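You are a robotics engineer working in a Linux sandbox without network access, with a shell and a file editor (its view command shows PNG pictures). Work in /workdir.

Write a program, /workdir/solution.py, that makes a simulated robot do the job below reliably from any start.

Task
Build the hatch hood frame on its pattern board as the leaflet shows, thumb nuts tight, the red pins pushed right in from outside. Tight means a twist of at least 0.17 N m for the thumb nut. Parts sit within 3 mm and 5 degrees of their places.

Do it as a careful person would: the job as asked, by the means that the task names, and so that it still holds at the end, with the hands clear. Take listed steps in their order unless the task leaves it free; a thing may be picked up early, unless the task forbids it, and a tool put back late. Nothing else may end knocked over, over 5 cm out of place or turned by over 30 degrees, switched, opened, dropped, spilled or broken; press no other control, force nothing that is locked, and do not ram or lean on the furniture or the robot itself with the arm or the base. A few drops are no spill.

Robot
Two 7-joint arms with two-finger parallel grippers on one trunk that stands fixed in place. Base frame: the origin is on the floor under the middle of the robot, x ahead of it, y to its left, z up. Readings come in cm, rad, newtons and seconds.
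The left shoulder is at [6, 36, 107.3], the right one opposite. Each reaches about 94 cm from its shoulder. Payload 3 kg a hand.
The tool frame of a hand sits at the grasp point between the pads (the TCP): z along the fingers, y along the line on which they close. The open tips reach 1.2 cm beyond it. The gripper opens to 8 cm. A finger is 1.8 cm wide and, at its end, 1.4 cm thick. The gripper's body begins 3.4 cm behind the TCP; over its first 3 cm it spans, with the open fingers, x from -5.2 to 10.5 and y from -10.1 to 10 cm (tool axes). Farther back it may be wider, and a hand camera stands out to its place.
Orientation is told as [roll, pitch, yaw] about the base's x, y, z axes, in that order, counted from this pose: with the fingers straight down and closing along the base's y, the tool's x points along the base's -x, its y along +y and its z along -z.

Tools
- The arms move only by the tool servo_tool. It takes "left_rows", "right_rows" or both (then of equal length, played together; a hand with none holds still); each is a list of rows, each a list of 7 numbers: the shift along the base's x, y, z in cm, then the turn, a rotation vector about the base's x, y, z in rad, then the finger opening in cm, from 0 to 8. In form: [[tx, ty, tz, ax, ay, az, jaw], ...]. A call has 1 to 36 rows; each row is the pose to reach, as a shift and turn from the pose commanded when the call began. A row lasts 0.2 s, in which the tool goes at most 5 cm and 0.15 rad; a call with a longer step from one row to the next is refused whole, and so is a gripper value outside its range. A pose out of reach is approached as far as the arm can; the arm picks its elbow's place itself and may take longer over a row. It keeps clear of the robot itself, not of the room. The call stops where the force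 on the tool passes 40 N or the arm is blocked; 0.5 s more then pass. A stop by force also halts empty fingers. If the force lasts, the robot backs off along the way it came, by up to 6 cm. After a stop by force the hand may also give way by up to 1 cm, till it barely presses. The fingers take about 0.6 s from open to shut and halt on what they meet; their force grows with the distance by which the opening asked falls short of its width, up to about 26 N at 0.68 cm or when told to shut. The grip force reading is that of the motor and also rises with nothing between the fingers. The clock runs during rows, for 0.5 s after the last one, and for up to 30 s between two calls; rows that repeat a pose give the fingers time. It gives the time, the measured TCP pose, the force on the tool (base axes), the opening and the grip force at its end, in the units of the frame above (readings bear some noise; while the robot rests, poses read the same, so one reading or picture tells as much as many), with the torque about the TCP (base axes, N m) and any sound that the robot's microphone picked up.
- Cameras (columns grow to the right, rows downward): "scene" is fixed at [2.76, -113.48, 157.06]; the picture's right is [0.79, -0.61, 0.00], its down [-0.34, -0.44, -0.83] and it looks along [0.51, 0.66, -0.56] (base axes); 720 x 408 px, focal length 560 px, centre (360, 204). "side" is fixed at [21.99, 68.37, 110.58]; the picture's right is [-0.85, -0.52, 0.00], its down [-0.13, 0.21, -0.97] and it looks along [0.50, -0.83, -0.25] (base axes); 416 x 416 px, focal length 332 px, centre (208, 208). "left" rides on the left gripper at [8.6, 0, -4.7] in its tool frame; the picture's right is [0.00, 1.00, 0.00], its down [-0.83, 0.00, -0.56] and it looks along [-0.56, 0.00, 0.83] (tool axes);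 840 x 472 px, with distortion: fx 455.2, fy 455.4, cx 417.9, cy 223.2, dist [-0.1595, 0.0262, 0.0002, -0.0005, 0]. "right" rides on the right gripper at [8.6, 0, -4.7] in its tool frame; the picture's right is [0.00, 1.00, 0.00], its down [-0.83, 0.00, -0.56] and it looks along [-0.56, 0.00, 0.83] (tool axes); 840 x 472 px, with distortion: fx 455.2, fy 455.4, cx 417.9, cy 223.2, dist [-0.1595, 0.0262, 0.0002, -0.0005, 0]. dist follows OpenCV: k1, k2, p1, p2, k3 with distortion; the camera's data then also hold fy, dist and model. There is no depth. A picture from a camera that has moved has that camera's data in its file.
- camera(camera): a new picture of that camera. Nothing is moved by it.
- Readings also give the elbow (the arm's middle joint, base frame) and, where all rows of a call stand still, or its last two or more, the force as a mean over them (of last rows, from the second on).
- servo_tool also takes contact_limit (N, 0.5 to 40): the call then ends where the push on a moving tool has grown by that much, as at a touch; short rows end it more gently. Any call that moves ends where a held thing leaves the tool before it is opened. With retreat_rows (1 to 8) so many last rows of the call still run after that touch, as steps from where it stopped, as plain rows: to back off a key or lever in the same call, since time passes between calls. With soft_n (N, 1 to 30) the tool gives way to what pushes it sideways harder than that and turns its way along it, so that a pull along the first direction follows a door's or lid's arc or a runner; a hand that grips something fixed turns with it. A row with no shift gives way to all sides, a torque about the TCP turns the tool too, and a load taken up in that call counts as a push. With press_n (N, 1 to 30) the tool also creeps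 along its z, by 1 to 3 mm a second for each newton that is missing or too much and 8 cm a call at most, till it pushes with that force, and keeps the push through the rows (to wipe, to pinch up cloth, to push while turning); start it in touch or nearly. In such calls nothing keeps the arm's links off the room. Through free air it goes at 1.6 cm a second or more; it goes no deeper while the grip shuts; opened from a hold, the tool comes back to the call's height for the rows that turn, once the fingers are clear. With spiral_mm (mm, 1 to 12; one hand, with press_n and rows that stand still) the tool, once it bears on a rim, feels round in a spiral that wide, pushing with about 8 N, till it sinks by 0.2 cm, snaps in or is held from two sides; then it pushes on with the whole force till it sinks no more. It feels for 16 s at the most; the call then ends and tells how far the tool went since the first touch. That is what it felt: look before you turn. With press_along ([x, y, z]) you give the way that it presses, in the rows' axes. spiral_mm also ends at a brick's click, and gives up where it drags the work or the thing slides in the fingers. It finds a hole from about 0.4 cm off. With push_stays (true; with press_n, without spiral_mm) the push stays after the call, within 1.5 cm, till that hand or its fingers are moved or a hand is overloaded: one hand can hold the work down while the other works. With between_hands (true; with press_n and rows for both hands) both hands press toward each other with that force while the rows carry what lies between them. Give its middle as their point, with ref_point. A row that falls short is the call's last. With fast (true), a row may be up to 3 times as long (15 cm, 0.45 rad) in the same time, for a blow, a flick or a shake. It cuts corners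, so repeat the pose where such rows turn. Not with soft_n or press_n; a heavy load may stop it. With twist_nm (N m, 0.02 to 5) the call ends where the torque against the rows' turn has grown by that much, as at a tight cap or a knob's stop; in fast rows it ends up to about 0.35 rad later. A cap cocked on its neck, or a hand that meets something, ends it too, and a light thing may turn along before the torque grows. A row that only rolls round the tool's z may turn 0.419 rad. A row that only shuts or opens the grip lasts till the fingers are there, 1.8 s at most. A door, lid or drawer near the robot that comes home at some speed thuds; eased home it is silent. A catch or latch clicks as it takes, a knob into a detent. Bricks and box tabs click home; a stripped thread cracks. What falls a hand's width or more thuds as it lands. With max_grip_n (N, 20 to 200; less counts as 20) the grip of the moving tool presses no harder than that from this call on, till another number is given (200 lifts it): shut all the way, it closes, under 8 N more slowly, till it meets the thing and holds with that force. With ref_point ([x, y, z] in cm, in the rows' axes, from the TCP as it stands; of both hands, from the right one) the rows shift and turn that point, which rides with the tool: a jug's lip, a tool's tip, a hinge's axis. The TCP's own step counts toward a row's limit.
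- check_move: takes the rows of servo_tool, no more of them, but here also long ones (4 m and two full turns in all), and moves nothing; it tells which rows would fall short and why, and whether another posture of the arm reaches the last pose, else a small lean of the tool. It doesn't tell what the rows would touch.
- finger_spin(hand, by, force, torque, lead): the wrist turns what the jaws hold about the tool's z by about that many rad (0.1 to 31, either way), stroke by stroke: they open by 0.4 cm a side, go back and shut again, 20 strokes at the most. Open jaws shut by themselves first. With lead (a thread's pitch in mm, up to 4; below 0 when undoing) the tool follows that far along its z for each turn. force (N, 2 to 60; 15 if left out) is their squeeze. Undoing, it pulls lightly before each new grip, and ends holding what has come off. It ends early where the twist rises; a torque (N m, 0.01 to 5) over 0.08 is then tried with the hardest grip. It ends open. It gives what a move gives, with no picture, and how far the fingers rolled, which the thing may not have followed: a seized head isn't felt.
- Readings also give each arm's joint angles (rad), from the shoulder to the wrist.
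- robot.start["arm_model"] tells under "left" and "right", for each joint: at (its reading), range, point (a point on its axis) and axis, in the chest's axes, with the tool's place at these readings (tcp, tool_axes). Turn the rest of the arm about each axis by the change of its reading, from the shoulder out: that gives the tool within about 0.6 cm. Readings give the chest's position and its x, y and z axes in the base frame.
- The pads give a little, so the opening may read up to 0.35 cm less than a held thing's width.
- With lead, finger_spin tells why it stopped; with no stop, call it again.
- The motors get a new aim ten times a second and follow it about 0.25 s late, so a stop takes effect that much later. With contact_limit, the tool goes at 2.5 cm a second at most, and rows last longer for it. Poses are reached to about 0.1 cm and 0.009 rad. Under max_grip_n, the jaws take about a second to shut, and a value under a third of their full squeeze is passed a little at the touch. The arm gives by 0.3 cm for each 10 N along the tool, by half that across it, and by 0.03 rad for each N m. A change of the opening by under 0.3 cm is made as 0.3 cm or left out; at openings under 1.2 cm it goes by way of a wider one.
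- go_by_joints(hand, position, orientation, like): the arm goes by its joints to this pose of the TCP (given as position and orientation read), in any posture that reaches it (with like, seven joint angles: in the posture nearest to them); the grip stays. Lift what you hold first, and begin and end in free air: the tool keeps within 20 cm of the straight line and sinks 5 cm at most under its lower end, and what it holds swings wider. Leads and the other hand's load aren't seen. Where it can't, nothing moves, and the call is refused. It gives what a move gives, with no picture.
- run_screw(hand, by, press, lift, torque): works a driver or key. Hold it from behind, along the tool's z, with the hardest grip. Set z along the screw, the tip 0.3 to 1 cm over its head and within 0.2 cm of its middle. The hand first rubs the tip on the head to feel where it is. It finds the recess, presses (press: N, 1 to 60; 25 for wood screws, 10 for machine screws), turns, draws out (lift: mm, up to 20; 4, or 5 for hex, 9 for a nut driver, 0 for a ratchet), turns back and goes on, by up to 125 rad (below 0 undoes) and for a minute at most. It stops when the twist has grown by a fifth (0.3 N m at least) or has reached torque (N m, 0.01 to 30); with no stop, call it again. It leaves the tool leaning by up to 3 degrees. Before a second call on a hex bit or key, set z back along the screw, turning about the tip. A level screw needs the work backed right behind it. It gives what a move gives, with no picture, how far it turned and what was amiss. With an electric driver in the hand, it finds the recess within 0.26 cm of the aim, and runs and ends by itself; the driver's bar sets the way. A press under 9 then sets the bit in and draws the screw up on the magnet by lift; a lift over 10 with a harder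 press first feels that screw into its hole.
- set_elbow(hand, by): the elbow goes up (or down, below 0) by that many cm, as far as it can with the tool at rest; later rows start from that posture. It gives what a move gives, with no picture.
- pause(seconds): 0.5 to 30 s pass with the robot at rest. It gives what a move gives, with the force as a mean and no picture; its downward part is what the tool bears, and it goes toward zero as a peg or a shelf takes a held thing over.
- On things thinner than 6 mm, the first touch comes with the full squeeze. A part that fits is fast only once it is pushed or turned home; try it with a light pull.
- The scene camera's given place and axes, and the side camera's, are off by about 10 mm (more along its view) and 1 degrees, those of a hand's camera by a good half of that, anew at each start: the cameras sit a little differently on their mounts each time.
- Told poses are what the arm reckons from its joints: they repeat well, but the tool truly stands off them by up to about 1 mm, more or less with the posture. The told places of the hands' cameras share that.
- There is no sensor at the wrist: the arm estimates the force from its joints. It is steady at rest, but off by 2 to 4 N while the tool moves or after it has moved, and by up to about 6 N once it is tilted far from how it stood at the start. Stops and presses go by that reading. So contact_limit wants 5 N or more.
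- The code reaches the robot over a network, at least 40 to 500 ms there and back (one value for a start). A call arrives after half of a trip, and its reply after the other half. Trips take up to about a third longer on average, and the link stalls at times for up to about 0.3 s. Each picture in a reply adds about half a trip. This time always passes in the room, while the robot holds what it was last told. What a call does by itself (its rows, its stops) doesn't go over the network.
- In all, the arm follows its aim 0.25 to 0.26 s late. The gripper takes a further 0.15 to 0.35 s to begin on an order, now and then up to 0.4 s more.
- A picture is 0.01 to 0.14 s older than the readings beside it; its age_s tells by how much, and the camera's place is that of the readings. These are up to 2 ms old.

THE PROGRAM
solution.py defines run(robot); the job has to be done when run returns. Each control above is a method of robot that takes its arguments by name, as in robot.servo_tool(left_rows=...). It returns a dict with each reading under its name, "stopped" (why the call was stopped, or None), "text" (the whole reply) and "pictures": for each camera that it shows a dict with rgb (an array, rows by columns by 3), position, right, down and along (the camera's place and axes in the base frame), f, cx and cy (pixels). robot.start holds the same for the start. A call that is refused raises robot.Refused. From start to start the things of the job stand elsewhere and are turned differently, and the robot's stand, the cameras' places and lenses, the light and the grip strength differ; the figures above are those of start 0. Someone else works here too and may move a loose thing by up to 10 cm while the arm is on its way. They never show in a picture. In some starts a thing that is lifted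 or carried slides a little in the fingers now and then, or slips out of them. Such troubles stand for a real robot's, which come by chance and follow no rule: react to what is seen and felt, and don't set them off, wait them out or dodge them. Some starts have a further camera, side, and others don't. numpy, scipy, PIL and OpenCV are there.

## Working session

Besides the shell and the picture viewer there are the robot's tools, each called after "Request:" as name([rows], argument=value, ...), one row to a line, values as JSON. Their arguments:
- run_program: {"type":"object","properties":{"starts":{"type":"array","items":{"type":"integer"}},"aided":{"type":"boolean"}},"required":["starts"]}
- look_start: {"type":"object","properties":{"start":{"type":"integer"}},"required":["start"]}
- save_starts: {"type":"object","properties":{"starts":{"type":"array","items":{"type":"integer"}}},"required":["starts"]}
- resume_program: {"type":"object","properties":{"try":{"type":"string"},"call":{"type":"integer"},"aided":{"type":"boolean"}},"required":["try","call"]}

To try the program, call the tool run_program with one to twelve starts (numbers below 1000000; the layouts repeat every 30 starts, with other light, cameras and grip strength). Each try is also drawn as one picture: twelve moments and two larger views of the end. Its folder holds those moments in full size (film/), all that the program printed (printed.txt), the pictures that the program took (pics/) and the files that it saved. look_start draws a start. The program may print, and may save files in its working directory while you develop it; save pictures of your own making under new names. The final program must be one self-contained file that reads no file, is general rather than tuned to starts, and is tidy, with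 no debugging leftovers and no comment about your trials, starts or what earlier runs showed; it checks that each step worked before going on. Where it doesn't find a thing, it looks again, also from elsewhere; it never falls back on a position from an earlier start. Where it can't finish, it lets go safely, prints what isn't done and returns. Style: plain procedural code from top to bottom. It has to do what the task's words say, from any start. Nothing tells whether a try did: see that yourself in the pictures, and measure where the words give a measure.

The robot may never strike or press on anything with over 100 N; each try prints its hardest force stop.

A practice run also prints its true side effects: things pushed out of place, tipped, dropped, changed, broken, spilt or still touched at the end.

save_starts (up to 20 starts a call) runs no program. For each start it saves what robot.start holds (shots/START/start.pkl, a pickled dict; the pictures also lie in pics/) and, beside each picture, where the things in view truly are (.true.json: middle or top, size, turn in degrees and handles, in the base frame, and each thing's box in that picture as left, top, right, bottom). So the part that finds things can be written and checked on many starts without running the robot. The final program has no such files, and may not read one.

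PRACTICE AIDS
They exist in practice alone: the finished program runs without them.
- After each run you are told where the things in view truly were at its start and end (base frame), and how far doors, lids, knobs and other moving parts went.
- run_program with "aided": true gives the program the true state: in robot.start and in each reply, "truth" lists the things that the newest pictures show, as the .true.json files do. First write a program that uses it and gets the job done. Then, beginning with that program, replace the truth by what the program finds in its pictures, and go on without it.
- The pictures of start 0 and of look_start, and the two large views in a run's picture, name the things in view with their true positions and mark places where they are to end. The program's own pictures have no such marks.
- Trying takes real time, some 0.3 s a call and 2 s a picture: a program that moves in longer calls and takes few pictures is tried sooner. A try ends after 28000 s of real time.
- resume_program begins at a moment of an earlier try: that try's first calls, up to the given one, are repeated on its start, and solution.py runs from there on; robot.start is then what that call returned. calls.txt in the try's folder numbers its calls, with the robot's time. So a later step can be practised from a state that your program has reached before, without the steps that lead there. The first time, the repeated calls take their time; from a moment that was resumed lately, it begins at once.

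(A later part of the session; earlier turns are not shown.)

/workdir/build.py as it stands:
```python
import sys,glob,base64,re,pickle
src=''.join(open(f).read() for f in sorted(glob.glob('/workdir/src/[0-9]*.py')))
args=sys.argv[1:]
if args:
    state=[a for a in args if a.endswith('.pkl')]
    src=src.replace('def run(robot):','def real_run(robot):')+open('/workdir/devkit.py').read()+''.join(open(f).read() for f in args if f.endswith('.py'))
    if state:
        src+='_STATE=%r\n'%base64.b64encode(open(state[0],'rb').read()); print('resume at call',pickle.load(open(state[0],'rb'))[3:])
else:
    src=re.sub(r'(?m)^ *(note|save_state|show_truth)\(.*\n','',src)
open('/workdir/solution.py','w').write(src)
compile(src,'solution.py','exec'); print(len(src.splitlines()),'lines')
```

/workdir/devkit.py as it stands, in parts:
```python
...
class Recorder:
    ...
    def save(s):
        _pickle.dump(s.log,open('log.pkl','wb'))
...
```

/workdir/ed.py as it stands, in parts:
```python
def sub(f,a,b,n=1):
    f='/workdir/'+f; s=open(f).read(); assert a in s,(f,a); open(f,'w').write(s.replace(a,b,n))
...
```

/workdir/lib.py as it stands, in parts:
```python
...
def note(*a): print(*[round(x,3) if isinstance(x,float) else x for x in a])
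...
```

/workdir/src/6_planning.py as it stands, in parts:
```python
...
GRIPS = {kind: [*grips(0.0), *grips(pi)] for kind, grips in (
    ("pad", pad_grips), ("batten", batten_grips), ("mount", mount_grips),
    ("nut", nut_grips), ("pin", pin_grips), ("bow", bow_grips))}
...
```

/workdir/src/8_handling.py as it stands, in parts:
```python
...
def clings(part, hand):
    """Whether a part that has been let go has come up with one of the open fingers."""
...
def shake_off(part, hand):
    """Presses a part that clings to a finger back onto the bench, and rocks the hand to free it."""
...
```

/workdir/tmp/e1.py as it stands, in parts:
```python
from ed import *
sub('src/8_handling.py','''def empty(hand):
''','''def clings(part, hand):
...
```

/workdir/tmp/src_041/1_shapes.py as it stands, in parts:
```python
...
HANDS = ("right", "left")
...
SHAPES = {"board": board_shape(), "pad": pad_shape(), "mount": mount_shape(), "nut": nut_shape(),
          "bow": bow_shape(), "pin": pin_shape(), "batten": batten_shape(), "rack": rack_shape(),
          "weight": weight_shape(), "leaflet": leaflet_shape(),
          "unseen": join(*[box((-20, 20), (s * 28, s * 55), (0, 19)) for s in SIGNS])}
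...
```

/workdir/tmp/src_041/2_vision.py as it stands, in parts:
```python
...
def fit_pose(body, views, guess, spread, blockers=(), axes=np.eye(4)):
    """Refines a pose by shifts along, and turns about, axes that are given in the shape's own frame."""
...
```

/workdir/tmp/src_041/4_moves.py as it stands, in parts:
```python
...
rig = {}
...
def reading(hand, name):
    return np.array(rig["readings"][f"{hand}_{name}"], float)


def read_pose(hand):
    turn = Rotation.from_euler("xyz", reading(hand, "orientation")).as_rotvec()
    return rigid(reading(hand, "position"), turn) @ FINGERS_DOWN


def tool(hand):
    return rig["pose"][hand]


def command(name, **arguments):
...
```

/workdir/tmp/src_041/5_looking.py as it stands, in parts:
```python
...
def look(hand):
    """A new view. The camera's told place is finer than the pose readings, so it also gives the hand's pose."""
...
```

```bash
cd /workdir && export OMP_NUM_THREADS=1 OPENBLAS_NUM_THREADS=1 && grep -n "def dev_run" -A22 runs/042_start71/solution.py | cut -c1-200 | head -30
```

```text
2454:def dev_run(robot):
2455-    rig.update(robot=robot, readings=dict(robot.start), view={}, opening={'right':3.08,'left':4.8},
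2456-               held=dict.fromkeys(HANDS), trail=dict.fromkeys(HANDS, ()), bias=dict.fromkeys(HANDS, np.zeros(3)),
2457-               camera_error=dict.fromkeys(HANDS, np.eye(4)), camera_offsets={hand: [] for hand in HANDS})
2458-    rig["pose"] = {hand: read_pose(hand) for hand in HANDS}
2459-    h='right'
2460-    def check(tag):
2461-        v=look(h); res=[]
2462-        for g in GRIPS['mount']:
2463-            if g['use']=='fit' and abs(g['pose'][0,2])<0.15:
2464-                p,q,n=fit_pose(SHAPES['mount'],[v],tool(h)@inv(g['pose']),[0.15,0.5,0.15,0.05,0.05,0.05],[],g['pose'])
2465-                res.append((round(q,2),n,p6(g['pose']@inv(tool(h))@p)))
2466-        note(tag,reading(h,'position'),reading(h,'finger_gap'),*max(res,key=lambda r:r[0]))
2467-        return max(r[0] for r in res)
2468-    check('start')
2469-    top=tool(h)
2470-    feel_toward(h,backed_off(top,-4.5),8,1.0); check('down')
2471-    set_fingers(h,4.6); check('wide')
2472-    move(h,top,step=1.5)
2473-    if check('up1')>0.45:
2474-        feel_toward(h,backed_off(top,-4.5),8,1.0); set_fingers(h,0.0); note('gap',reading(h,'finger_gap')); set_fingers(h,4.1); move(h,top,step=1.5)
2475-        if check('up2')>0.45:
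2476-            feel_toward(h,backed_off(top,-5.0),15,1.0); move(h,top,step=1.5); check('up3')
```

```bash
cd /workdir && export OMP_NUM_THREADS=1 OPENBLAS_NUM_THREADS=1 && cat > exp/cling2.py <<'EOF'
def dev_run(robot):
    rig.update(robot=robot, readings=dict(robot.start), view={}, opening={'right':3.08,'left':4.8},
               held=dict.fromkeys(HANDS), trail=dict.fromkeys(HANDS, ()), bias=dict.fromkeys(HANDS, np.zeros(3)),
               camera_error=dict.fromkeys(HANDS, np.eye(4)), camera_offsets={hand: [] for hand in HANDS})
    rig["pose"] = {hand: read_pose(hand) for hand in HANDS}
    h='right'
    v=look(h)
    g=max((g for g in GRIPS['mount'] if g['use']=='fit' and abs(g['pose'][0,2])<0.15), key=lambda g: fit_pose(SHAPES['mount'],[v],tool(h)@inv(g['pose']),[0.15,0.5,0.15,0.05,0.05,0.05],[],g['pose'])[1])
    part={'kind':'mount','in_hand':inv(g['pose'])}
    shake_off(part,h)
    r=command('camera',camera=h)
    note('end',reading(h,'position'),[t['centre'] for t in r['truth'] if t['name'].endswith('mount') and t['centre'][1]>0])
    robot.save()
EOF
python build.py exp/cling2.py
```

```text
2491 lines
```

Request:
resume_program(try="041_start71", call=111, aided=true)

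```text
start 71: the program ran to its end; ended at 323 s after 23 calls; force stops 0; side effects: none; picture: runs/044_start71/film.png
truly, at the start (base frame, cm): teak pad middle [67.3, 10.1, 75.0], turned -84.0 degrees; teak pad middle [73.0, 18.4, 75.0], turned -94.0 degrees; deck mount middle [66.0, -49.9, 75.6], turned -155.0 degrees; quick pin middle [58.7, -15.8, 74.7], turned 179.0 degrees; deck mount middle [56.0, -53.7, 75.6], turned 14.0 degrees; quick pin middle [57.1, -25.0, 74.7], turned 158.0 degrees; deck mount middle [85.1, -48.6, 75.6], turned -85.0 degrees; quick pin middle [57.6, -33.1, 74.7], turned 174.0 degrees; deck mount middle [76.6, -51.1, 75.6], turned -14.0 degrees; quick pin middle [56.6, -41.8, 74.7], turned -156.0 degrees; hood bow middle [74.0, 32.1, 83.6], turned 0.0 degrees; hood bow middle [74.0, 24.9, 83.6], turned 0.0 degrees; roof batten middle [75.8, -31.8, 74.5], turned -92.0 degrees; roof batten middle [73.2, -38.7, 74.5], turned -91.0 degrees; roof batten middle [76.0, -42.8, 74.5], turned -90.0 degrees; thumb nut middle [55.9, 21.2, 75.0], turned 72.0 degrees
truly, at the end (base frame, cm): teak pad middle [75.9, -24.0, 76.2], turned -90.0 degrees; teak pad middle [75.9, 2.0, 76.2], turned -90.0 degrees; deck mount middle [66.0, -49.9, 75.6], turned -155.0 degrees; quick pin middle [58.7, -15.8, 74.7], turned 179.0 degrees; deck mount middle [57.3, 12.4, 75.6], turned 90.0 degrees; quick pin middle [57.1, -25.0, 74.7], turned 158.0 degrees; deck mount middle [85.1, -48.6, 75.6], turned -85.0 degrees; quick pin middle [57.6, -33.1, 74.7], turned 174.0 degrees; deck mount middle [76.6, -51.1, 75.6], turned -14.0 degrees; quick pin middle [56.6, -41.8, 74.7], turned -156.0 degrees; hood bow middle [74.0, 32.1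, 83.6], turned 0.0 degrees; hood bow middle [74.0, 24.9, 83.6], turned 0.0 degrees; roof batten middle [75.8, -31.8, 74.5], turned -92.0 degrees; roof batten middle [73.2, -38.7, 74.5], turned -91.0 degrees; roof batten middle [76.0, -42.8, 74.5], turned -90.0 degrees; thumb nut middle [55.9, 21.2, 75.0], turned 72.0 degrees
```

```bash
cd /workdir && export OMP_NUM_THREADS=1 OPENBLAS_NUM_THREADS=1 && cut -c1-170 runs/044_start71/notes.txt | grep -v '!!'; cat runs/041_start71/printed.txt | head; sed -n 108,114p runs/041_start71/calls.txt | cut -c1-140; python build.py && python lint.py | grep -v 'undefined top'; awk 'length>120' solution.py | wc -l; grep -n "note(\|save_state\|show_truth\|open(\|pickle" solution.py | head; python -c "import solution; print('import ok')"; cp solution.py tmp/final_045.py; rm -rf tmp/src_045; cp -r src tmp/src_045; diff tmp/final_041.py solution.py
```

```text
   2    284 p2 clings [(0.5028014638441209, 311), (0.5047622838094233, 312)]
   3    287 p2 feel False 0.03 [ 0.1  1.5 -1.3]
   4    289 p2 feel True 0.98 [-0.1  1.1 -0.2]
   9    297 p3 clings [(0.5132276718201071, 312), (0.5165926511614233, 312)]
  10    300 p3 feel False -0.0 [ 0.4  1.6 -0.3]
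  11    302 p3 feel True 0.989 [-1.4  2.  -0.7]
  16    310 p4 clings [(0.3826425079886845, 273), (0.5303435476209212, 313)]
  17    313 p4 feel False -0.0 [ 1.1  1.9 -1.4]
  18    315 p4 feel True 0.98 [ 0.7  1.5 -1.7]
  23    323 p5 end [54.86 12.11 80.31] [[57.3, 12.4, 75.6]]
  23    323 p5 cpu {'OPENBLAS_NUM_THREADS': '1', 'OMP_NUM_THREADS': '1'} 2 1.747 MB 131
Trying again, as a mount was lost.
Trying again, as a mount was lost.
Trying again, as a mount was lost.
Trying again, as a mount was lost.
Stopped, as no way was found to fit a mount. Not fitted: 4 x mount, 4 x nut, 2 x bow, 4 x pin, 3 x batten
108 278.2 s set_elbow
109 280.3 s servo_tool
110 282.0 s servo_tool
111 283.7 s servo_tool
112 283.8 s camera
113 290.9 s servo_tool
114 295.3 s servo_tool
2381 lines
unused top ['run']
unused local search_tilted {'score'}
long 0 lines 2381
0
import ok
1326a1327,1328
> # Where a bow is pinched if there is no room near the middle of its top: beyond its pegs, or on a leg.
> OUTER_PINCHES = [((0, s * y, z), line, 2.18) for s in SIGNS for y, z, line in ((7.2, BOW_HEIGHT, Z), (STUD_Y, 10.5, Y))]
1329c1331
< def righting_grips(kind):
---
> def righting_grips(kind, spots=None):
1331c1333
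<              for point, line, width in PINCHES[kind] for s in SIGNS for angle in np.arange(0, 2 * pi, 0.1)]
---
>              for point, line, width in spots or PINCHES[kind] for s in SIGNS for angle in np.arange(0, 2 * pi, 0.1)]
1346c1348
<         if len(span) > 9:
---
>         if len(span) > 9 and np.ptp(span) < 7:
1544c1546
< def plan_propping(part):
---
> def plan_propping(part, spots):
1546c1548
<     points, takes, moves = clouds(part), pinches(part, righting_grips("bow"))[:30], []
---
>     points, takes, moves = clouds(part), pinches(part, righting_grips("bow", spots))[:30], []
1909a1912,1933
> def clings(part, hand):
>     """Whether a part that has been let go has come up with one of the open fingers."""
>     kind, views, spread = part["kind"], [look(hand)], [0.15, 0.5, 0.15, 0.05, 0.05, 0.05]
>     guesses = [tool(hand) @ rigid(0.5 * side * Y) @ part["in_hand"] for side in SIGNS]
>     fits = [fit_pose(SHAPES[kind], views, guess, spread, (), inv(part["in_hand"])) for guess in guesses]
>     return any(quality > GOOD_QUALITY[kind] and count > 40 for _, quality, count in fits)
> 
> 
> def shake_off(part, hand):
>     """Presses a part that clings to a finger back onto the bench, and rocks the hand to free it."""
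>     above = tool(hand)
>     for _ in range(3):
>         if not clings(part, hand):
>             return
>         feel_toward(hand, backed_off(above, -4.3), 8, 1.0)
>         feel_toward(hand, backed_off(above, -5.3), 12, 0.2)
>         low = tool(hand)
>         for side in (1, -1, 0):
>             move(hand, low @ rigid(turn=0.2 * side * X), turn=0.05, contact_limit=20)
>         move(hand, above, step=1.5)
> 
> 
2180,2181c2204,2208
<     return (best_move([option for part in fallen for option in plan_righting(part, righting_grips(part["kind"]))])
<             or best_move([option for part in fallen if part["kind"] == "bow" for option in plan_propping(part)]))
---
>     choice = best_move([option for part in fallen for option in plan_righting(part, righting_grips(part["kind"]))])
>     for part, spots in itertools.product(fallen, (PINCHES["bow"], OUTER_PINCHES)):
>         if not choice and part["kind"] == "bow":
>             choice = best_move(plan_propping(part, spots))
>     return choice
2273a2301,2302
>             if grip["use"] not in SLIDING:
>                 shake_off(part, hand)
```

```bash
cd /workdir && export OMP_NUM_THREADS=1 OPENBLAS_NUM_THREADS=1 && cat > tmp/e2.py <<'EOF'
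from ed import *
sub('src/8_handling.py','''    for _ in range(3):
        if not clings(part, hand):''','''    for _ in range(6):
        if not clings(part, hand):''')
EOF
PYTHONPATH=. python tmp/e2.py; python build.py && python lint.py | grep -v 'undefined top'; grep -c "note(\|save_state\|show_truth\|dev_run" solution.py; python -c "import solution; print('import ok')"; cp solution.py tmp/final_045.py; rm -rf tmp/src_045; cp -r src tmp/src_045; grep -n "plan_propping\|righting_grips" solution.py; df -h /workdir | tail -1
```

```text
2381 lines
unused top ['run']
unused local search_tilted {'score'}
long 0 lines 2381
0
import ok
1331:def righting_grips(kind, spots=None):
1342:    from_above = [grip for grip in righting_grips(kind) if (part["pose"] @ grip["pose"])[2, 2] < -0.3]
1546:def plan_propping(part, spots):
1548:    points, takes, moves = clouds(part), pinches(part, righting_grips("bow", spots))[:30], []
2204:    choice = best_move([option for part in fallen for option in plan_righting(part, righting_grips(part["kind"]))])
2207:            choice = best_move(plan_propping(part, spots))
/dev/vda        252G   75G  6.2G  93% /
```

```bash
cd /workdir && du -shc runs/041_* | tail -1; du -sh runs shots tmp 2>/dev/null; du -s runs/* | awk '{split($2,a,"/"); split(a[2],b,"_"); s[b[1]]+=$1} END{for(k in s) printf "%s %.1fG\n",k,s[k]/1e6}' | sort | awk '$2!="0.0G"' | tr '\n' ' '
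```

```text
1.2G	total
74G	runs
163M	shots
228M	tmp
016 0.1G 020 0.1G 029 1.2G 030 12.5G 032 3.9G 033 0.5G 034 6.3G 035 1.6G 036 20.8G 037 2.8G 038 25.4G 041 1.2G 
```

```bash
cd /workdir && du -sh runs/038_start*/* 2>/dev/null | sort -h | tail -3; find runs/030_* runs/036_* -maxdepth 1 -name '*.pkl' -size +20M -delete; df -h /workdir | tail -1
```

```text
2.5G	runs/038_start14/fits.pkl
5.5G	runs/038_start6/fits.pkl
6.2G	runs/038_start18/fits.pkl
/dev/vda        252G   46G   36G  57% /
```

Request:
run_program(starts=[75,76,77,78,79,80,81,82,83,84,85,86])

```text
start 75: the program ran to its end; ended at 4594 s after 1786 calls; force stops 0; side effects: none; picture: runs/045_start75/film.png
truly, at the start (base frame, cm): teak pad middle [74.5, 11.3, 75.0], turned -89.0 degrees; teak pad middle [74.3, 18.4, 75.0], turned -89.0 degrees; deck mount middle [92.4, -50.2, 75.6], turned 5.0 degrees; quick pin middle [58.1, -9.9, 74.7], turned 172.0 degrees; deck mount middle [68.3, -51.7, 75.6], turned 46.0 degrees; quick pin middle [56.9, -18.2, 74.7], turned 172.0 degrees; deck mount middle [81.6, -52.8, 75.6], turned -124.0 degrees; quick pin middle [57.5, -25.6, 74.7], turned -171.0 degrees; deck mount middle [58.3, -52.9, 75.6], turned -29.0 degrees; quick pin middle [57.6, -41.0, 74.7], turned -153.0 degrees; hood bow middle [74.0, 32.1, 83.6], turned 0.0 degrees; hood bow middle [74.0, 24.9, 83.6], turned 0.0 degrees; roof batten middle [73.7, -32.1, 74.5], turned -92.0 degrees; roof batten middle [75.5, -36.7, 74.5], turned -90.0 degrees; roof batten middle [75.5, -42.8, 74.5], turned -101.0 degrees; thumb nut middle [57.6, 18.6, 75.0], turned -103.0 degrees
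truly, at the end (base frame, cm): teak pad middle [75.8, -24.0, 76.2], turned -90.0 degrees; teak pad middle [75.9, 2.0, 76.2], turned -90.0 degrees; deck mount middle [67.3, -24.0, 78.0], turned 89.0 degrees; quick pin middle [58.1, -9.9, 74.7], turned 172.0 degrees; deck mount middle [84.2, -24.1, 78.0], turned -89.0 degrees; quick pin middle [56.9, -18.2, 74.7], turned 172.0 degrees; deck mount middle [67.3, 1.9, 78.0], turned 90.0 degrees; quick pin middle [57.5, -25.6, 74.7], turned -171.0 degrees; deck mount middle [84.3, 2.0, 78.0], turned -90.0 degrees; quick pin middle [57.6, -41.0, 74.7], turned -153.0 degrees; hood bow middle [86.8, -11.0, 85.7], turned -90.0 degrees; hood bow middle [73.6, 25.0, 85.4], turned 1.0 degrees; roof batten middle [73.7, -32.1, 74.5], turned -92.0 degrees; roof batten middle [75.5, -36.7, 74.5], turned -90.0 degrees; roof batten middle [75.5, -42.8, 74.5], turned -101.0 degrees; thumb nut middle [70.0, 2.0, 77.9], turned -126.0 degrees
Trying again, as the bow did not go in.
Trying again, as the bow did not go in.
Trying again, as the bow did not go in.
Trying again, as the bow did not go in.
Trying again, as the bow did not go in.
Trying again, as the bow did not go in.
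Trying again, as the bow did not go in.
Trying again, as the bow did not go in.
Trying again, as the bow did not go in.
Trying again, as the bow did not go in.
Stopped, as no way was found to fit a bow. Not fitted: 1 x bow, 4 x pin, 3 x batten

start 76: the program ran to its end; ended at 2319 s after 951 calls; force stops 0; side effects: none; picture: runs/045_start76/film.png
truly, at the start (base frame, cm): teak pad middle [71.2, 10.6, 75.0], turned -93.0 degrees; teak pad middle [76.1, 18.5, 75.0], turned -90.0 degrees; deck mount middle [58.7, -47.3, 75.6], turned 84.0 degrees; quick pin middle [57.2, -14.3, 74.7], turned 163.0 degrees; deck mount middle [64.6, -53.6, 75.6], turned -89.0 degrees; quick pin middle [56.3, -22.1, 74.7], turned -167.0 degrees; deck mount middle [77.9, -52.6, 75.6], turned -103.0 degrees; quick pin middle [61.3, -38.8, 74.7], turned 171.0 degrees; deck mount middle [89.8, -49.5, 75.6], turned 133.0 degrees; quick pin middle [54.8, -35.8, 74.7], turned -178.0 degrees; hood bow middle [74.0, 32.1, 83.6], turned 0.0 degrees; hood bow middle [74.0, 24.9, 83.6], turned 0.0 degrees; roof batten middle [73.0, -32.7, 74.5], turned -89.0 degrees; roof batten middle [77.5, -38.0, 74.5], turned -91.0 degrees; roof batten middle [79.9, -42.3, 74.5], turned -89.0 degrees; thumb nut middle [59.7, 16.5, 75.0], turned 65.0 degrees
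truly, at the end (base frame, cm): teak pad middle [75.8, -24.0, 76.2], turned -90.0 degrees; teak pad middle [75.8, 2.0, 76.2], turned -90.0 degrees; deck mount middle [84.3, 1.9, 78.0], turned -90.0 degrees; quick pin middle [64.7, -25.2, 78.5], turned -7.0 degrees; deck mount middle [67.3, 2.0, 78.0], turned 91.0 degrees; quick pin middle [64.8, 3.0, 78.5], turned 174.0 degrees; deck mount middle [84.3, -24.1, 78.0], turned -90.0 degrees; quick pin middle [86.8, -25.2, 78.5], turned 8.0 degrees; deck mount middle [67.2, -24.0, 78.0], turned 90.0 degrees; quick pin middle [86.8, 3.0, 78.5], turned -4.0 degrees; hood bow middle [86.8, -11.0, 85.7], turned -90.0 degrees; hood bow middle [64.8, -11.1, 85.7], turned 90.0 degrees; roof batten middle [75.8, -16.5, 93.4], turned -90.0 degrees; roof batten middle [75.8, -11.0, 93.4], turned 90.0 degrees; roof batten middle [75.8, -5.5, 93.4], turned 90.0 degrees; thumb nut middle [70.0, 2.0, 77.9], turned 43.0 degrees
Trying again, as the right hand was stopped on its way.
Trying again, as the bow did not come up.
Trying again, as the pin does not sit right.
Trying again, as the right hand was stopped on its way.
Trying again, as the batten is not where it was.
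The frame is built.

start 77: the program ran to its end; ended at 2529 s after 1049 calls; force stops 0; side effects: none; picture: runs/045_start77/film.png
truly, at the start (base frame, cm): teak pad middle [74.4, 12.6, 75.0], turned -89.0 degrees; teak pad middle [72.7, 19.1, 75.0], turned -90.0 degrees; deck mount middle [89.4, -50.4, 75.6], turned 55.0 degrees; quick pin middle [55.9, -16.4, 74.7], turned 176.0 degrees; deck mount middle [69.4, -56.7, 75.6], turned 107.0 degrees; quick pin middle [56.1, -24.1, 74.7], turned -169.0 degrees; deck mount middle [75.6, -49.8, 75.6], turned -106.0 degrees; quick pin middle [54.9, -31.0, 74.7], turned 172.0 degrees; deck mount middle [63.4, -47.2, 75.6], turned -95.0 degrees; quick pin middle [56.9, -39.0, 74.7], turned -178.0 degrees; hood bow middle [74.0, 32.1, 83.6], turned 0.0 degrees; hood bow middle [74.0, 24.9, 83.6], turned 0.0 degrees; roof batten middle [73.7, -32.8, 74.5], turned -93.0 degrees; roof batten middle [74.0, -37.8, 74.5], turned -93.0 degrees; roof batten middle [75.7, -42.1, 74.5], turned -89.0 degrees; thumb nut middle [55.9, 9.8, 75.0], turned -17.0 degrees
truly, at the end (base frame, cm): teak pad middle [75.8, -24.1, 76.2], turned -90.0 degrees; teak pad middle [75.8, 2.0, 76.2], turned 90.0 degrees; deck mount middle [67.3, 2.0, 78.0], turned 91.0 degrees; quick pin middle [64.7, -25.0, 78.5], turned -9.0 degrees; deck mount middle [67.3, -24.0, 78.0], turned 88.0 degrees; quick pin middle [64.7, 3.1, 78.5], turned 173.0 degrees; deck mount middle [84.4, -24.0, 78.0], turned -91.0 degrees; quick pin middle [86.8, -25.2, 78.5], turned 8.0 degrees; deck mount middle [84.3, 1.9, 78.0], turned -90.0 degrees; quick pin middle [86.8, 3.0, 78.5], turned -5.0 degrees; hood bow middle [86.8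, -11.1, 85.7], turned -90.0 degrees; hood bow middle [64.8, -10.9, 85.7], turned -90.0 degrees; roof batten middle [75.8, -16.5, 93.4], turned -90.0 degrees; roof batten middle [75.8, -5.5, 93.4], turned -90.0 degrees; roof batten middle [75.8, -10.9, 93.4], turned -90.0 degrees; thumb nut middle [70.0, 2.0, 77.9], turned -42.0 degrees
Trying again, as the pin can't be fitted as it is held.
Trying again, as the pin can't be fitted as it is held.
Trying again, as the pin can't be fitted as it is held.
Trying again, as the pin can't be fitted as it is held.
Trying again, as the pin can't be fitted as it is held.
The frame is built.

start 78: the program ran to its end; ended at 2420 s after 1081 calls; force stops 0; side effects: none; picture: runs/045_start78/film.png
truly, at the start (base frame, cm): teak pad middle [73.2, 10.6, 75.0], turned -89.0 degrees; teak pad middle [72.9, 18.2, 75.0], turned -85.0 degrees; deck mount middle [66.7, -54.6, 75.6], turned 83.0 degrees; quick pin middle [59.0, -15.0, 74.7], turned 174.0 degrees; deck mount middle [64.5, -47.9, 75.6], turned 83.0 degrees; quick pin middle [56.4, -24.1, 74.7], turned -164.0 degrees; deck mount middle [78.8, -50.9, 75.6], turned 52.0 degrees; quick pin middle [55.3, -33.1, 74.7], turned 174.0 degrees; deck mount middle [87.8, -52.8, 75.6], turned 158.0 degrees; quick pin middle [59.1, -41.4, 74.7], turned -160.0 degrees; hood bow middle [74.0, 32.1, 83.6], turned 0.0 degrees; hood bow middle [74.0, 24.9, 83.6], turned 0.0 degrees; roof batten middle [72.9, -31.8, 74.5], turned -97.0 degrees; roof batten middle [77.4, -37.8, 74.5], turned -87.0 degrees; roof batten middle [76.9, -42.7, 74.5], turned -90.0 degrees; thumb nut middle [55.7, 14.6, 75.0], turned 148.0 degrees
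truly, at the end (base frame, cm): teak pad middle [75.8, -24.0, 76.2], turned -90.0 degrees; teak pad middle [75.8, 1.9, 76.2], turned 90.0 degrees; deck mount middle [84.3, -24.0, 78.0], turned -91.0 degrees; quick pin middle [64.8, -25.1, 78.5], turned -7.0 degrees; deck mount middle [84.3, 1.9, 78.0], turned -91.0 degrees; quick pin middle [64.7, 3.0, 78.5], turned 174.0 degrees; deck mount middle [67.2, 2.0, 78.0], turned 90.0 degrees; quick pin middle [86.8, 3.0, 78.5], turned -5.0 degrees; deck mount middle [67.3, -24.0, 78.0], turned 91.0 degrees; quick pin middle [86.8, -25.1, 78.5], turned 8.0 degrees; hood bow middle [86.8, -11.1, 85.7], turned -90.0 degrees; hood bow middle [64.7, -11.0, 85.7], turned -90.0 degrees; roof batten middle [75.7, -16.6, 93.4], turned -90.0 degrees; roof batten middle [75.8, -11.1, 93.4], turned 90.0 degrees; roof batten middle [75.7, -5.6, 93.4], turned -90.0 degrees; thumb nut middle [70.0, 2.0, 77.9], turned -71.0 degrees
Trying again, as the fingers missed the nut.
Trying again, as the pin can't be fitted as it is held.
Trying again, as the pin can't be fitted as it is held.
Trying again, as the pin can't be fitted as it is held.
Trying again, as the pin can't be fitted as it is held.
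Trying again, as the pin can't be fitted as it is held.
The frame is built.

start 79: the program ran to its end; ended at 2265 s after 930 calls; force stops 0; side effects: none; picture: runs/045_start79/film.png
truly, at the start (base frame, cm): teak pad middle [73.9, 10.5, 75.0], turned -85.0 degrees; teak pad middle [84.1, 17.5, 75.0], turned -87.0 degrees; deck mount middle [65.8, -49.7, 75.6], turned 4.0 degrees; quick pin middle [56.1, -15.8, 74.7], turned 170.0 degrees; deck mount middle [57.0, -51.7, 75.6], turned 116.0 degrees; quick pin middle [55.4, -22.8, 74.7], turned -176.0 degrees; deck mount middle [90.8, -53.6, 75.6], turned -101.0 degrees; quick pin middle [56.8, -31.0, 74.7], turned 159.0 degrees; deck mount middle [79.0, -52.8, 75.6], turned -99.0 degrees; quick pin middle [55.3, -39.7, 74.7], turned -168.0 degrees; hood bow middle [74.0, 32.1, 83.6], turned 0.0 degrees; hood bow middle [74.0, 24.9, 83.6], turned 0.0 degrees; roof batten middle [74.1, -33.1, 74.5], turned -84.0 degrees; roof batten middle [84.1, -38.5, 74.5], turned 87.0 degrees; roof batten middle [76.0, -42.8, 74.5], turned -90.0 degrees; thumb nut middle [56.3, 18.7, 75.0], turned -20.0 degrees
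truly, at the end (base frame, cm): teak pad middle [75.8, -23.9, 76.2], turned -90.0 degrees; teak pad middle [75.8, 2.0, 76.2], turned -90.0 degrees; deck mount middle [84.3, 1.9, 78.0], turned -90.0 degrees; quick pin middle [64.7, -25.0, 78.5], turned -7.0 degrees; deck mount middle [67.3, 2.0, 78.0], turned 91.0 degrees; quick pin middle [64.7, 3.1, 78.5], turned 175.0 degrees; deck mount middle [67.2, -24.0, 78.0], turned 90.0 degrees; quick pin middle [86.7, -25.1, 78.5], turned 7.0 degrees; deck mount middle [84.3, -24.0, 78.0], turned -91.0 degrees; quick pin middle [86.7, 3.0, 78.5], turned -4.0 degrees; hood bow middle [86.8, -11.0, 85.7], turned -90.0 degrees; hood bow middle [64.7, -11.0, 85.7], turned -90.0 degrees; roof batten middle [75.7, -16.5, 93.4], turned -90.0 degrees; roof batten middle [75.7, -10.9, 93.4], turned 90.0 degrees; roof batten middle [75.7, -5.5, 93.4], turned -90.0 degrees; thumb nut middle [70.0, 2.0, 77.9], turned -27.0 degrees
Trying again, as the right hand was stopped on its way.
The frame is built.

start 80: the program ran to its end; ended at 2345 s after 931 calls; force stops 0; side effects: none; picture: runs/045_start80/film.png
truly, at the start (base frame, cm): teak pad middle [73.6, 11.3, 75.0], turned -94.0 degrees; teak pad middle [74.0, 18.0, 75.0], turned -90.0 degrees; deck mount middle [68.8, -49.1, 75.6], turned -98.0 degrees; quick pin middle [57.8, -14.6, 74.7], turned 170.0 degrees; deck mount middle [71.6, -55.3, 75.6], turned -71.0 degrees; quick pin middle [57.1, -23.6, 74.7], turned -172.0 degrees; deck mount middle [86.0, -49.0, 75.6], turned -58.0 degrees; quick pin middle [56.9, -30.8, 74.7], turned 155.0 degrees; deck mount middle [57.8, -48.5, 75.6], turned -39.0 degrees; quick pin middle [57.0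, -39.6, 74.7], turned -179.0 degrees; hood bow middle [74.0, 32.1, 83.6], turned 0.0 degrees; hood bow middle [74.0, 24.9, 83.6], turned 0.0 degrees; roof batten middle [73.9, -33.4, 74.5], turned -92.0 degrees; roof batten middle [79.7, -38.0, 74.5], turned -89.0 degrees; roof batten middle [76.0, -42.8, 74.5], turned -90.0 degrees; thumb nut middle [56.9, 15.5, 75.0], turned -42.0 degrees
truly, at the end (base frame, cm): teak pad middle [75.8, -24.0, 76.2], turned -90.0 degrees; teak pad middle [75.8, 2.0, 76.2], turned 90.0 degrees; deck mount middle [67.3, 2.0, 78.0], turned 90.0 degrees; quick pin middle [64.7, -25.1, 78.5], turned -8.0 degrees; deck mount middle [84.3, -24.0, 78.0], turned -89.0 degrees; quick pin middle [64.7, 3.0, 78.5], turned 176.0 degrees; deck mount middle [67.2, -24.0, 78.0], turned 89.0 degrees; quick pin middle [86.8, -25.0, 78.5], turned 10.0 degrees; deck mount middle [84.3, 2.1, 78.0], turned -90.0 degrees; quick pin middle [86.7, 3.1, 78.5], turned -5.0 degrees; hood bow middle [86.8, -10.9, 85.7], turned -90.0 degrees; hood bow middle [64.7, -11.0, 85.7], turned -90.0 degrees; roof batten middle [75.8, -16.4, 93.4], turned -90.0 degrees; roof batten middle [75.8, -10.9, 93.4], turned -90.0 degrees; roof batten middle [75.7, -5.4, 93.4], turned -90.0 degrees; thumb nut middle [70.0, 2.0, 77.9], turned -70.0 degrees
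Trying again, as the left hand was stopped on its way.
Trying again, as the bow did not come up.
The frame is built.

start 81: the program ran to its end; ended at 2063 s after 923 calls; force stops 0; side effects: none; picture: runs/045_start81/film.png
truly, at the start (base frame, cm): teak pad middle [74.5, 10.3, 75.0], turned -92.0 degrees; teak pad middle [80.9, 16.9, 75.0], turned -89.0 degrees; deck mount middle [66.8, -50.8, 75.6], turned -84.0 degrees; quick pin middle [55.1, -14.2, 74.7], turned 170.0 degrees; deck mount middle [55.3, -48.4, 75.6], turned 176.0 degrees; quick pin middle [57.0, -24.9, 74.7], turned -176.0 degrees; deck mount middle [85.5, -53.2, 75.6], turned -30.0 degrees; quick pin middle [55.2, -33.2, 74.7], turned -175.0 degrees; deck mount middle [78.7, -53.5, 75.6], turned -174.0 degrees; quick pin middle [57.8, -40.0, 74.7], turned 179.0 degrees; hood bow middle [74.0, 32.1, 83.6], turned 0.0 degrees; hood bow middle [74.0, 24.9, 83.6], turned 0.0 degrees; roof batten middle [74.4, -32.5, 74.5], turned -83.0 degrees; roof batten middle [73.6, -38.7, 74.5], turned -93.0 degrees; roof batten middle [79.8, -44.2, 74.5], turned -92.0 degrees; thumb nut middle [58.8, 18.0, 75.0], turned 104.0 degrees
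truly, at the end (base frame, cm): teak pad middle [75.8, -24.0, 76.2], turned -90.0 degrees; teak pad middle [75.8, 2.0, 76.2], turned -90.0 degrees; deck mount middle [84.3, -24.1, 78.0], turned -90.0 degrees; quick pin middle [64.8, -25.1, 78.5], turned -7.0 degrees; deck mount middle [84.3, 1.9, 78.0], turned -90.0 degrees; quick pin middle [64.8, 3.0, 78.5], turned 175.0 degrees; deck mount middle [67.3, -24.0, 78.0], turned 90.0 degrees; quick pin middle [86.8, 3.0, 78.5], turned -5.0 degrees; deck mount middle [67.3, 2.0, 78.0], turned 91.0 degrees; quick pin middle [86.8, -25.1, 78.5], turned 8.0 degrees; hood bow middle [86.8, -11.0, 85.7], turned -90.0 degrees; hood bow middle [64.8, -11.0, 85.7], turned -90.0 degrees; roof batten middle [75.7, -16.4, 93.4], turned -90.0 degrees; roof batten middle [75.8, -5.5, 93.4], turned -90.0 degrees; roof batten middle [75.7, -10.9, 93.4], turned -90.0 degrees; thumb nut middle [70.0, -24.0, 77.9], turned 82.0 degrees
Trying again, as the right hand was stopped on its way.
The frame is built.

start 82: the program ran to its end; ended at 2011 s after 860 calls; force stops 0; side effects: none; picture: runs/045_start82/film.png
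truly, at the start (base frame, cm): teak pad middle [74.0, 11.3, 75.0], turned -84.0 degrees; teak pad middle [73.0, 19.2, 75.0], turned -89.0 degrees; deck mount middle [71.9, -50.1, 75.6], turned -103.0 degrees; quick pin middle [58.2, -14.9, 74.7], turned 165.0 degrees; deck mount middle [53.8, -39.6, 75.6], turned -178.0 degrees; quick pin middle [57.5, -23.5, 74.7], turned 175.0 degrees; deck mount middle [86.0, -53.4, 75.6], turned -14.0 degrees; quick pin middle [57.7, -31.8, 74.7], turned 176.0 degrees; deck mount middle [57.3, -51.7, 75.6], turned -156.0 degrees; quick pin middle [58.5, -42.0, 74.7], turned 171.0 degrees; hood bow middle [74.0, 32.1, 83.6], turned 0.0 degrees; hood bow middle [74.0, 24.9, 83.6], turned 0.0 degrees; roof batten middle [74.3, -31.0, 74.5], turned -90.0 degrees; roof batten middle [80.3, -37.3, 74.5], turned -81.0 degrees; roof batten middle [75.0, -42.9, 74.5], turned -91.0 degrees; thumb nut middle [55.7, 16.6, 75.0], turned -4.0 degrees
truly, at the end (base frame, cm): teak pad middle [75.8, -24.0, 76.2], turned -90.0 degrees; teak pad middle [75.8, 2.0, 76.2], turned 90.0 degrees; deck mount middle [84.3, -23.9, 78.0], turned -89.0 degrees; quick pin middle [64.8, -25.1, 78.5], turned -6.0 degrees; deck mount middle [84.3, 2.1, 78.0], turned -90.0 degrees; quick pin middle [64.7, 3.0, 78.5], turned 176.0 degrees; deck mount middle [67.2, -24.0, 78.0], turned 91.0 degrees; quick pin middle [86.7, 3.1, 78.5], turned -5.0 degrees; deck mount middle [67.2, 2.0, 78.0], turned 90.0 degrees; quick pin middle [86.8, -25.0, 78.5], turned 9.0 degrees; hood bow middle [86.8, -10.9, 85.7], turned -90.0 degrees; hood bow middle [64.7, -11.0, 85.7], turned -90.0 degrees; roof batten middle [75.7, -16.4, 93.4], turned -90.0 degrees; roof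 batten middle [75.8, -5.4, 93.4], turned -90.0 degrees; roof batten middle [75.7, -10.9, 93.4], turned -90.0 degrees; thumb nut middle [70.0, 2.0, 77.9], turned -25.0 degrees
The frame is built.

start 83: the program ran to its end; ended at 2056 s after 908 calls; force stops 0; side effects: none; picture: runs/045_start83/film.png
truly, at the start (base frame, cm): teak pad middle [74.3, 12.3, 75.0], turned -88.0 degrees; teak pad middle [74.0, 18.0, 75.0], turned -90.0 degrees; deck mount middle [90.3, -51.1, 75.6], turned 125.0 degrees; quick pin middle [56.4, -15.0, 74.7], turned 159.0 degrees; deck mount middle [63.1, -55.2, 75.6], turned 138.0 degrees; quick pin middle [59.6, -23.8, 74.7], turned 177.0 degrees; deck mount middle [76.4, -47.1, 75.6], turned -84.0 degrees; quick pin middle [56.5, -31.2, 74.7], turned 170.0 degrees; deck mount middle [74.1, -53.3, 75.6], turned -95.0 degrees; quick pin middle [60.2, -43.2, 74.7], turned 171.0 degrees; hood bow middle [74.0, 32.1, 83.6], turned 0.0 degrees; hood bow middle [74.0, 24.9, 83.6], turned 0.0 degrees; roof batten middle [76.0, -32.4, 74.5], turned -90.0 degrees; roof batten middle [78.7, -39.0, 74.5], turned 91.0 degrees; roof batten middle [76.0, -42.8, 74.5], turned -90.0 degrees; thumb nut middle [56.2, 13.5, 75.0], turned -171.0 degrees
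truly, at the end (base frame, cm): teak pad middle [75.8, -24.0, 76.2], turned -90.0 degrees; teak pad middle [75.8, 2.0, 76.2], turned -90.0 degrees; deck mount middle [67.3, -23.9, 78.0], turned 90.0 degrees; quick pin middle [64.8, 3.1, 78.5], turned 175.0 degrees; deck mount middle [84.2, 2.0, 78.0], turned -90.0 degrees; quick pin middle [64.9, -25.0, 78.5], turned -7.0 degrees; deck mount middle [67.2, 2.0, 78.0], turned 90.0 degrees; quick pin middle [86.7, 3.1, 78.5], turned -4.0 degrees; deck mount middle [84.3, -24.0, 78.0], turned -89.0 degrees; quick pin middle [86.8, -25.1, 78.5], turned 9.0 degrees; hood bow middle [86.8, -11.0, 85.7], turned 90.0 degrees; hood bow middle [64.8, -11.0, 85.7], turned 90.0 degrees; roof batten middle [75.8, -5.4, 93.4], turned 90.0 degrees; roof batten middle [75.8, -16.4, 93.4], turned 90.0 degrees; roof batten middle [75.8, -10.9, 93.4], turned 90.0 degrees; thumb nut middle [70.0, 2.0, 77.9], turned 164.0 degrees
Trying again, as the bow did not come up.
Trying again, as the left hand was stopped on its way.
The frame is built.

start 84: the program ran to its end; ended at 1842 s after 889 calls; force stops 0; side effects: none; picture: runs/045_start84/film.png
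truly, at the start (base frame, cm): teak pad middle [74.0, 11.2, 75.0], turned -90.0 degrees; teak pad middle [79.4, 17.7, 75.0], turned 83.0 degrees; deck mount middle [64.0, -53.4, 75.6], turned 4.0 degrees; quick pin middle [57.6, -14.9, 74.7], turned -163.0 degrees; deck mount middle [57.7, -51.5, 75.6], turned 173.0 degrees; quick pin middle [57.0, -24.7, 74.7], turned -178.0 degrees; deck mount middle [73.3, -48.3, 75.6], turned -88.0 degrees; quick pin middle [56.6, -32.6, 74.7], turned -163.0 degrees; deck mount middle [86.7, -54.8, 75.6], turned -86.0 degrees; quick pin middle [54.7, -41.5, 74.7], turned 174.0 degrees; hood bow middle [74.0, 32.1, 83.6], turned 0.0 degrees; hood bow middle [74.0, 24.9, 83.6], turned 0.0 degrees; roof batten middle [74.7, -31.9, 74.5], turned -86.0 degrees; roof batten middle [73.0, -38.2, 74.5], turned -87.0 degrees; roof batten middle [76.1, -44.1, 74.5], turned -89.0 degrees; thumb nut middle [57.2, 9.3, 75.0], turned -90.0 degrees
truly, at the end (base frame, cm): teak pad middle [75.9, -24.0, 76.2], turned -90.0 degrees; teak pad middle [75.8, 2.0, 76.2], turned -90.0 degrees; deck mount middle [84.4, -24.0, 78.0], turned -90.0 degrees; quick pin middle [64.8, 3.1, 78.5], turned 172.0 degrees; deck mount middle [84.3, 2.0, 78.0], turned -90.0 degrees; quick pin middle [64.9, -25.1, 78.5], turned -5.0 degrees; deck mount middle [67.3, 1.9, 78.0], turned 90.0 degrees; quick pin middle [86.8, 3.1, 78.5], turned -5.0 degrees; deck mount middle [67.3, -24.0, 78.0], turned 91.0 degrees; quick pin middle [86.9, -25.0, 78.5], turned 9.0 degrees; hood bow middle [86.8, -10.9, 85.7], turned -90.0 degrees; hood bow middle [64.8, -11.0, 85.7], turned -90.0 degrees; roof batten middle [75.8, -16.5, 93.4], turned -90.0 degrees; roof batten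 middle [75.8, -5.4, 93.4], turned -90.0 degrees; roof batten middle [75.8, -11.0, 93.4], turned -90.0 degrees; thumb nut middle [81.6, 2.0, 77.9], turned -107.0 degrees
The frame is built.

start 85: the program ran to its end; ended at 2081 s after 946 calls; force stops 0; side effects: none; picture: runs/045_start85/film.png
truly, at the start (base frame, cm): teak pad middle [70.1, 10.0, 75.0], turned -88.0 degrees; teak pad middle [84.8, 17.3, 75.0], turned 96.0 degrees; deck mount middle [63.7, -53.3, 75.6], turned -3.0 degrees; quick pin middle [56.9, -14.7, 74.7], turned -158.0 degrees; deck mount middle [93.5, -43.8, 75.6], turned -11.0 degrees; quick pin middle [58.9, -23.5, 74.7], turned -169.0 degrees; deck mount middle [82.0, -52.1, 75.6], turned -105.0 degrees; quick pin middle [55.3, -32.5, 74.7], turned 177.0 degrees; deck mount middle [74.1, -57.8, 75.6], turned -95.0 degrees; quick pin middle [59.4, -44.7, 74.7], turned 179.0 degrees; hood bow middle [74.0, 32.1, 83.6], turned 0.0 degrees; hood bow middle [74.0, 24.9, 83.6], turned 0.0 degrees; roof batten middle [75.1, -32.1, 74.5], turned -86.0 degrees; roof batten middle [75.9, -38.6, 74.5], turned -87.0 degrees; roof batten middle [75.8, -43.8, 74.5], turned -87.0 degrees; thumb nut middle [55.6, 21.8, 75.0], turned -68.0 degrees
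truly, at the end (base frame, cm): teak pad middle [75.8, -24.0, 76.2], turned -90.0 degrees; teak pad middle [75.8, 1.9, 76.2], turned 90.0 degrees; deck mount middle [84.3, 1.9, 78.0], turned -90.0 degrees; quick pin middle [64.8, 3.0, 78.5], turned 173.0 degrees; deck mount middle [67.3, -24.0, 78.0], turned 90.0 degrees; quick pin middle [64.9, -25.0, 78.5], turned 2.0 degrees; deck mount middle [67.3, 1.9, 78.0], turned 90.0 degrees; quick pin middle [86.8, 3.0, 78.5], turned -5.0 degrees; deck mount middle [84.4, -24.0, 78.0], turned -91.0 degrees; quick pin middle [86.8, -25.1, 78.5], turned 7.0 degrees; hood bow middle [86.9, -11.1, 85.7], turned -90.0 degrees; hood bow middle [64.8, -11.0, 85.7], turned -90.0 degrees; roof batten middle [75.8, -16.5, 93.4], turned -90.0 degrees; roof batten middle [75.8, -5.5, 93.4], turned -90.0 degrees; roof batten middle [75.8, -11.0, 93.4], turned -90.0 degrees; thumb nut middle [70.0, 2.0, 77.9], turned -92.0 degrees
Trying again, as the right hand was stopped on its way.
Trying again, as the pin is not where it was.
Trying again, as the left hand was stopped on its way.
The frame is built.

start 86: the program ran to its end; ended at 1919 s after 900 calls; force stops 0; side effects: none; picture: runs/045_start86/film.png
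truly, at the start (base frame, cm): teak pad middle [73.0, 10.8, 75.0], turned -84.0 degrees; teak pad middle [77.6, 18.3, 75.0], turned -91.0 degrees; deck mount middle [59.5, -50.4, 75.6], turned 159.0 degrees; quick pin middle [54.7, -14.1, 74.7], turned -175.0 degrees; deck mount middle [71.2, -52.5, 75.6], turned 125.0 degrees; quick pin middle [59.2, -18.6, 74.7], turned 170.0 degrees; deck mount middle [85.2, -48.4, 75.6], turned -104.0 degrees; quick pin middle [55.4, -29.3, 74.7], turned -172.0 degrees; deck mount middle [85.7, -56.6, 75.6], turned -92.0 degrees; quick pin middle [60.0, -41.2, 74.7], turned 174.0 degrees; hood bow middle [74.0, 32.1, 83.6], turned 0.0 degrees; hood bow middle [74.0, 24.9, 83.6], turned 0.0 degrees; roof batten middle [73.5, -33.3, 74.5], turned -87.0 degrees; roof batten middle [76.0, -38.4, 74.5], turned -87.0 degrees; roof batten middle [76.0, -42.8, 74.5], turned -90.0 degrees; thumb nut middle [55.5, 7.8, 75.0], turned -43.0 degrees
truly, at the end (base frame, cm): teak pad middle [75.8, -24.0, 76.2], turned -90.0 degrees; teak pad middle [75.8, 1.9, 76.2], turned -90.0 degrees; deck mount middle [84.3, 1.9, 78.0], turned -90.0 degrees; quick pin middle [64.8, 3.0, 78.5], turned 173.0 degrees; deck mount middle [67.3, -24.0, 78.0], turned 90.0 degrees; quick pin middle [64.8, -25.0, 78.5], turned -8.0 degrees; deck mount middle [84.3, -24.1, 78.0], turned -90.0 degrees; quick pin middle [86.8, 2.9, 78.5], turned -5.0 degrees; deck mount middle [67.3, 1.9, 78.0], turned 90.0 degrees; quick pin middle [86.9, -25.1, 78.5], turned 8.0 degrees; hood bow middle [86.8, -11.1, 85.7], turned -90.0 degrees; hood bow middle [64.8, -11.0, 85.7], turned -90.0 degrees; roof batten middle [75.9, -16.5, 93.4], turned -90.0 degrees; roof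 batten middle [75.8, -11.0, 93.4], turned -90.0 degrees; roof batten middle [75.8, -5.5, 93.4], turned -90.0 degrees; thumb nut middle [70.0, 2.0, 77.9], turned -83.0 degrees
Trying again, as the fingers missed the pad.
The frame is built.
```

```bash
cd /workdir && cmp solution.py tmp/final_045.py && echo same; ls runs/045_start75/film | tail -4; grep -il "force\|thud" runs/045_start*/printed.txt; tail -2 runs/045_start75/printed.txt; head -3 runs/045_start77/calls.txt
```

```text
same
08_2798s.png
09_3690s.png
10_4092s.png
11_4594s.png
Trying again, as the bow did not go in.
Stopped, as no way was found to fit a bow. Not fitted: 1 x bow, 4 x pin, 3 x batten
1 0.2 s camera
2 1.7 s servo_tool
3 1.9 s camera
```

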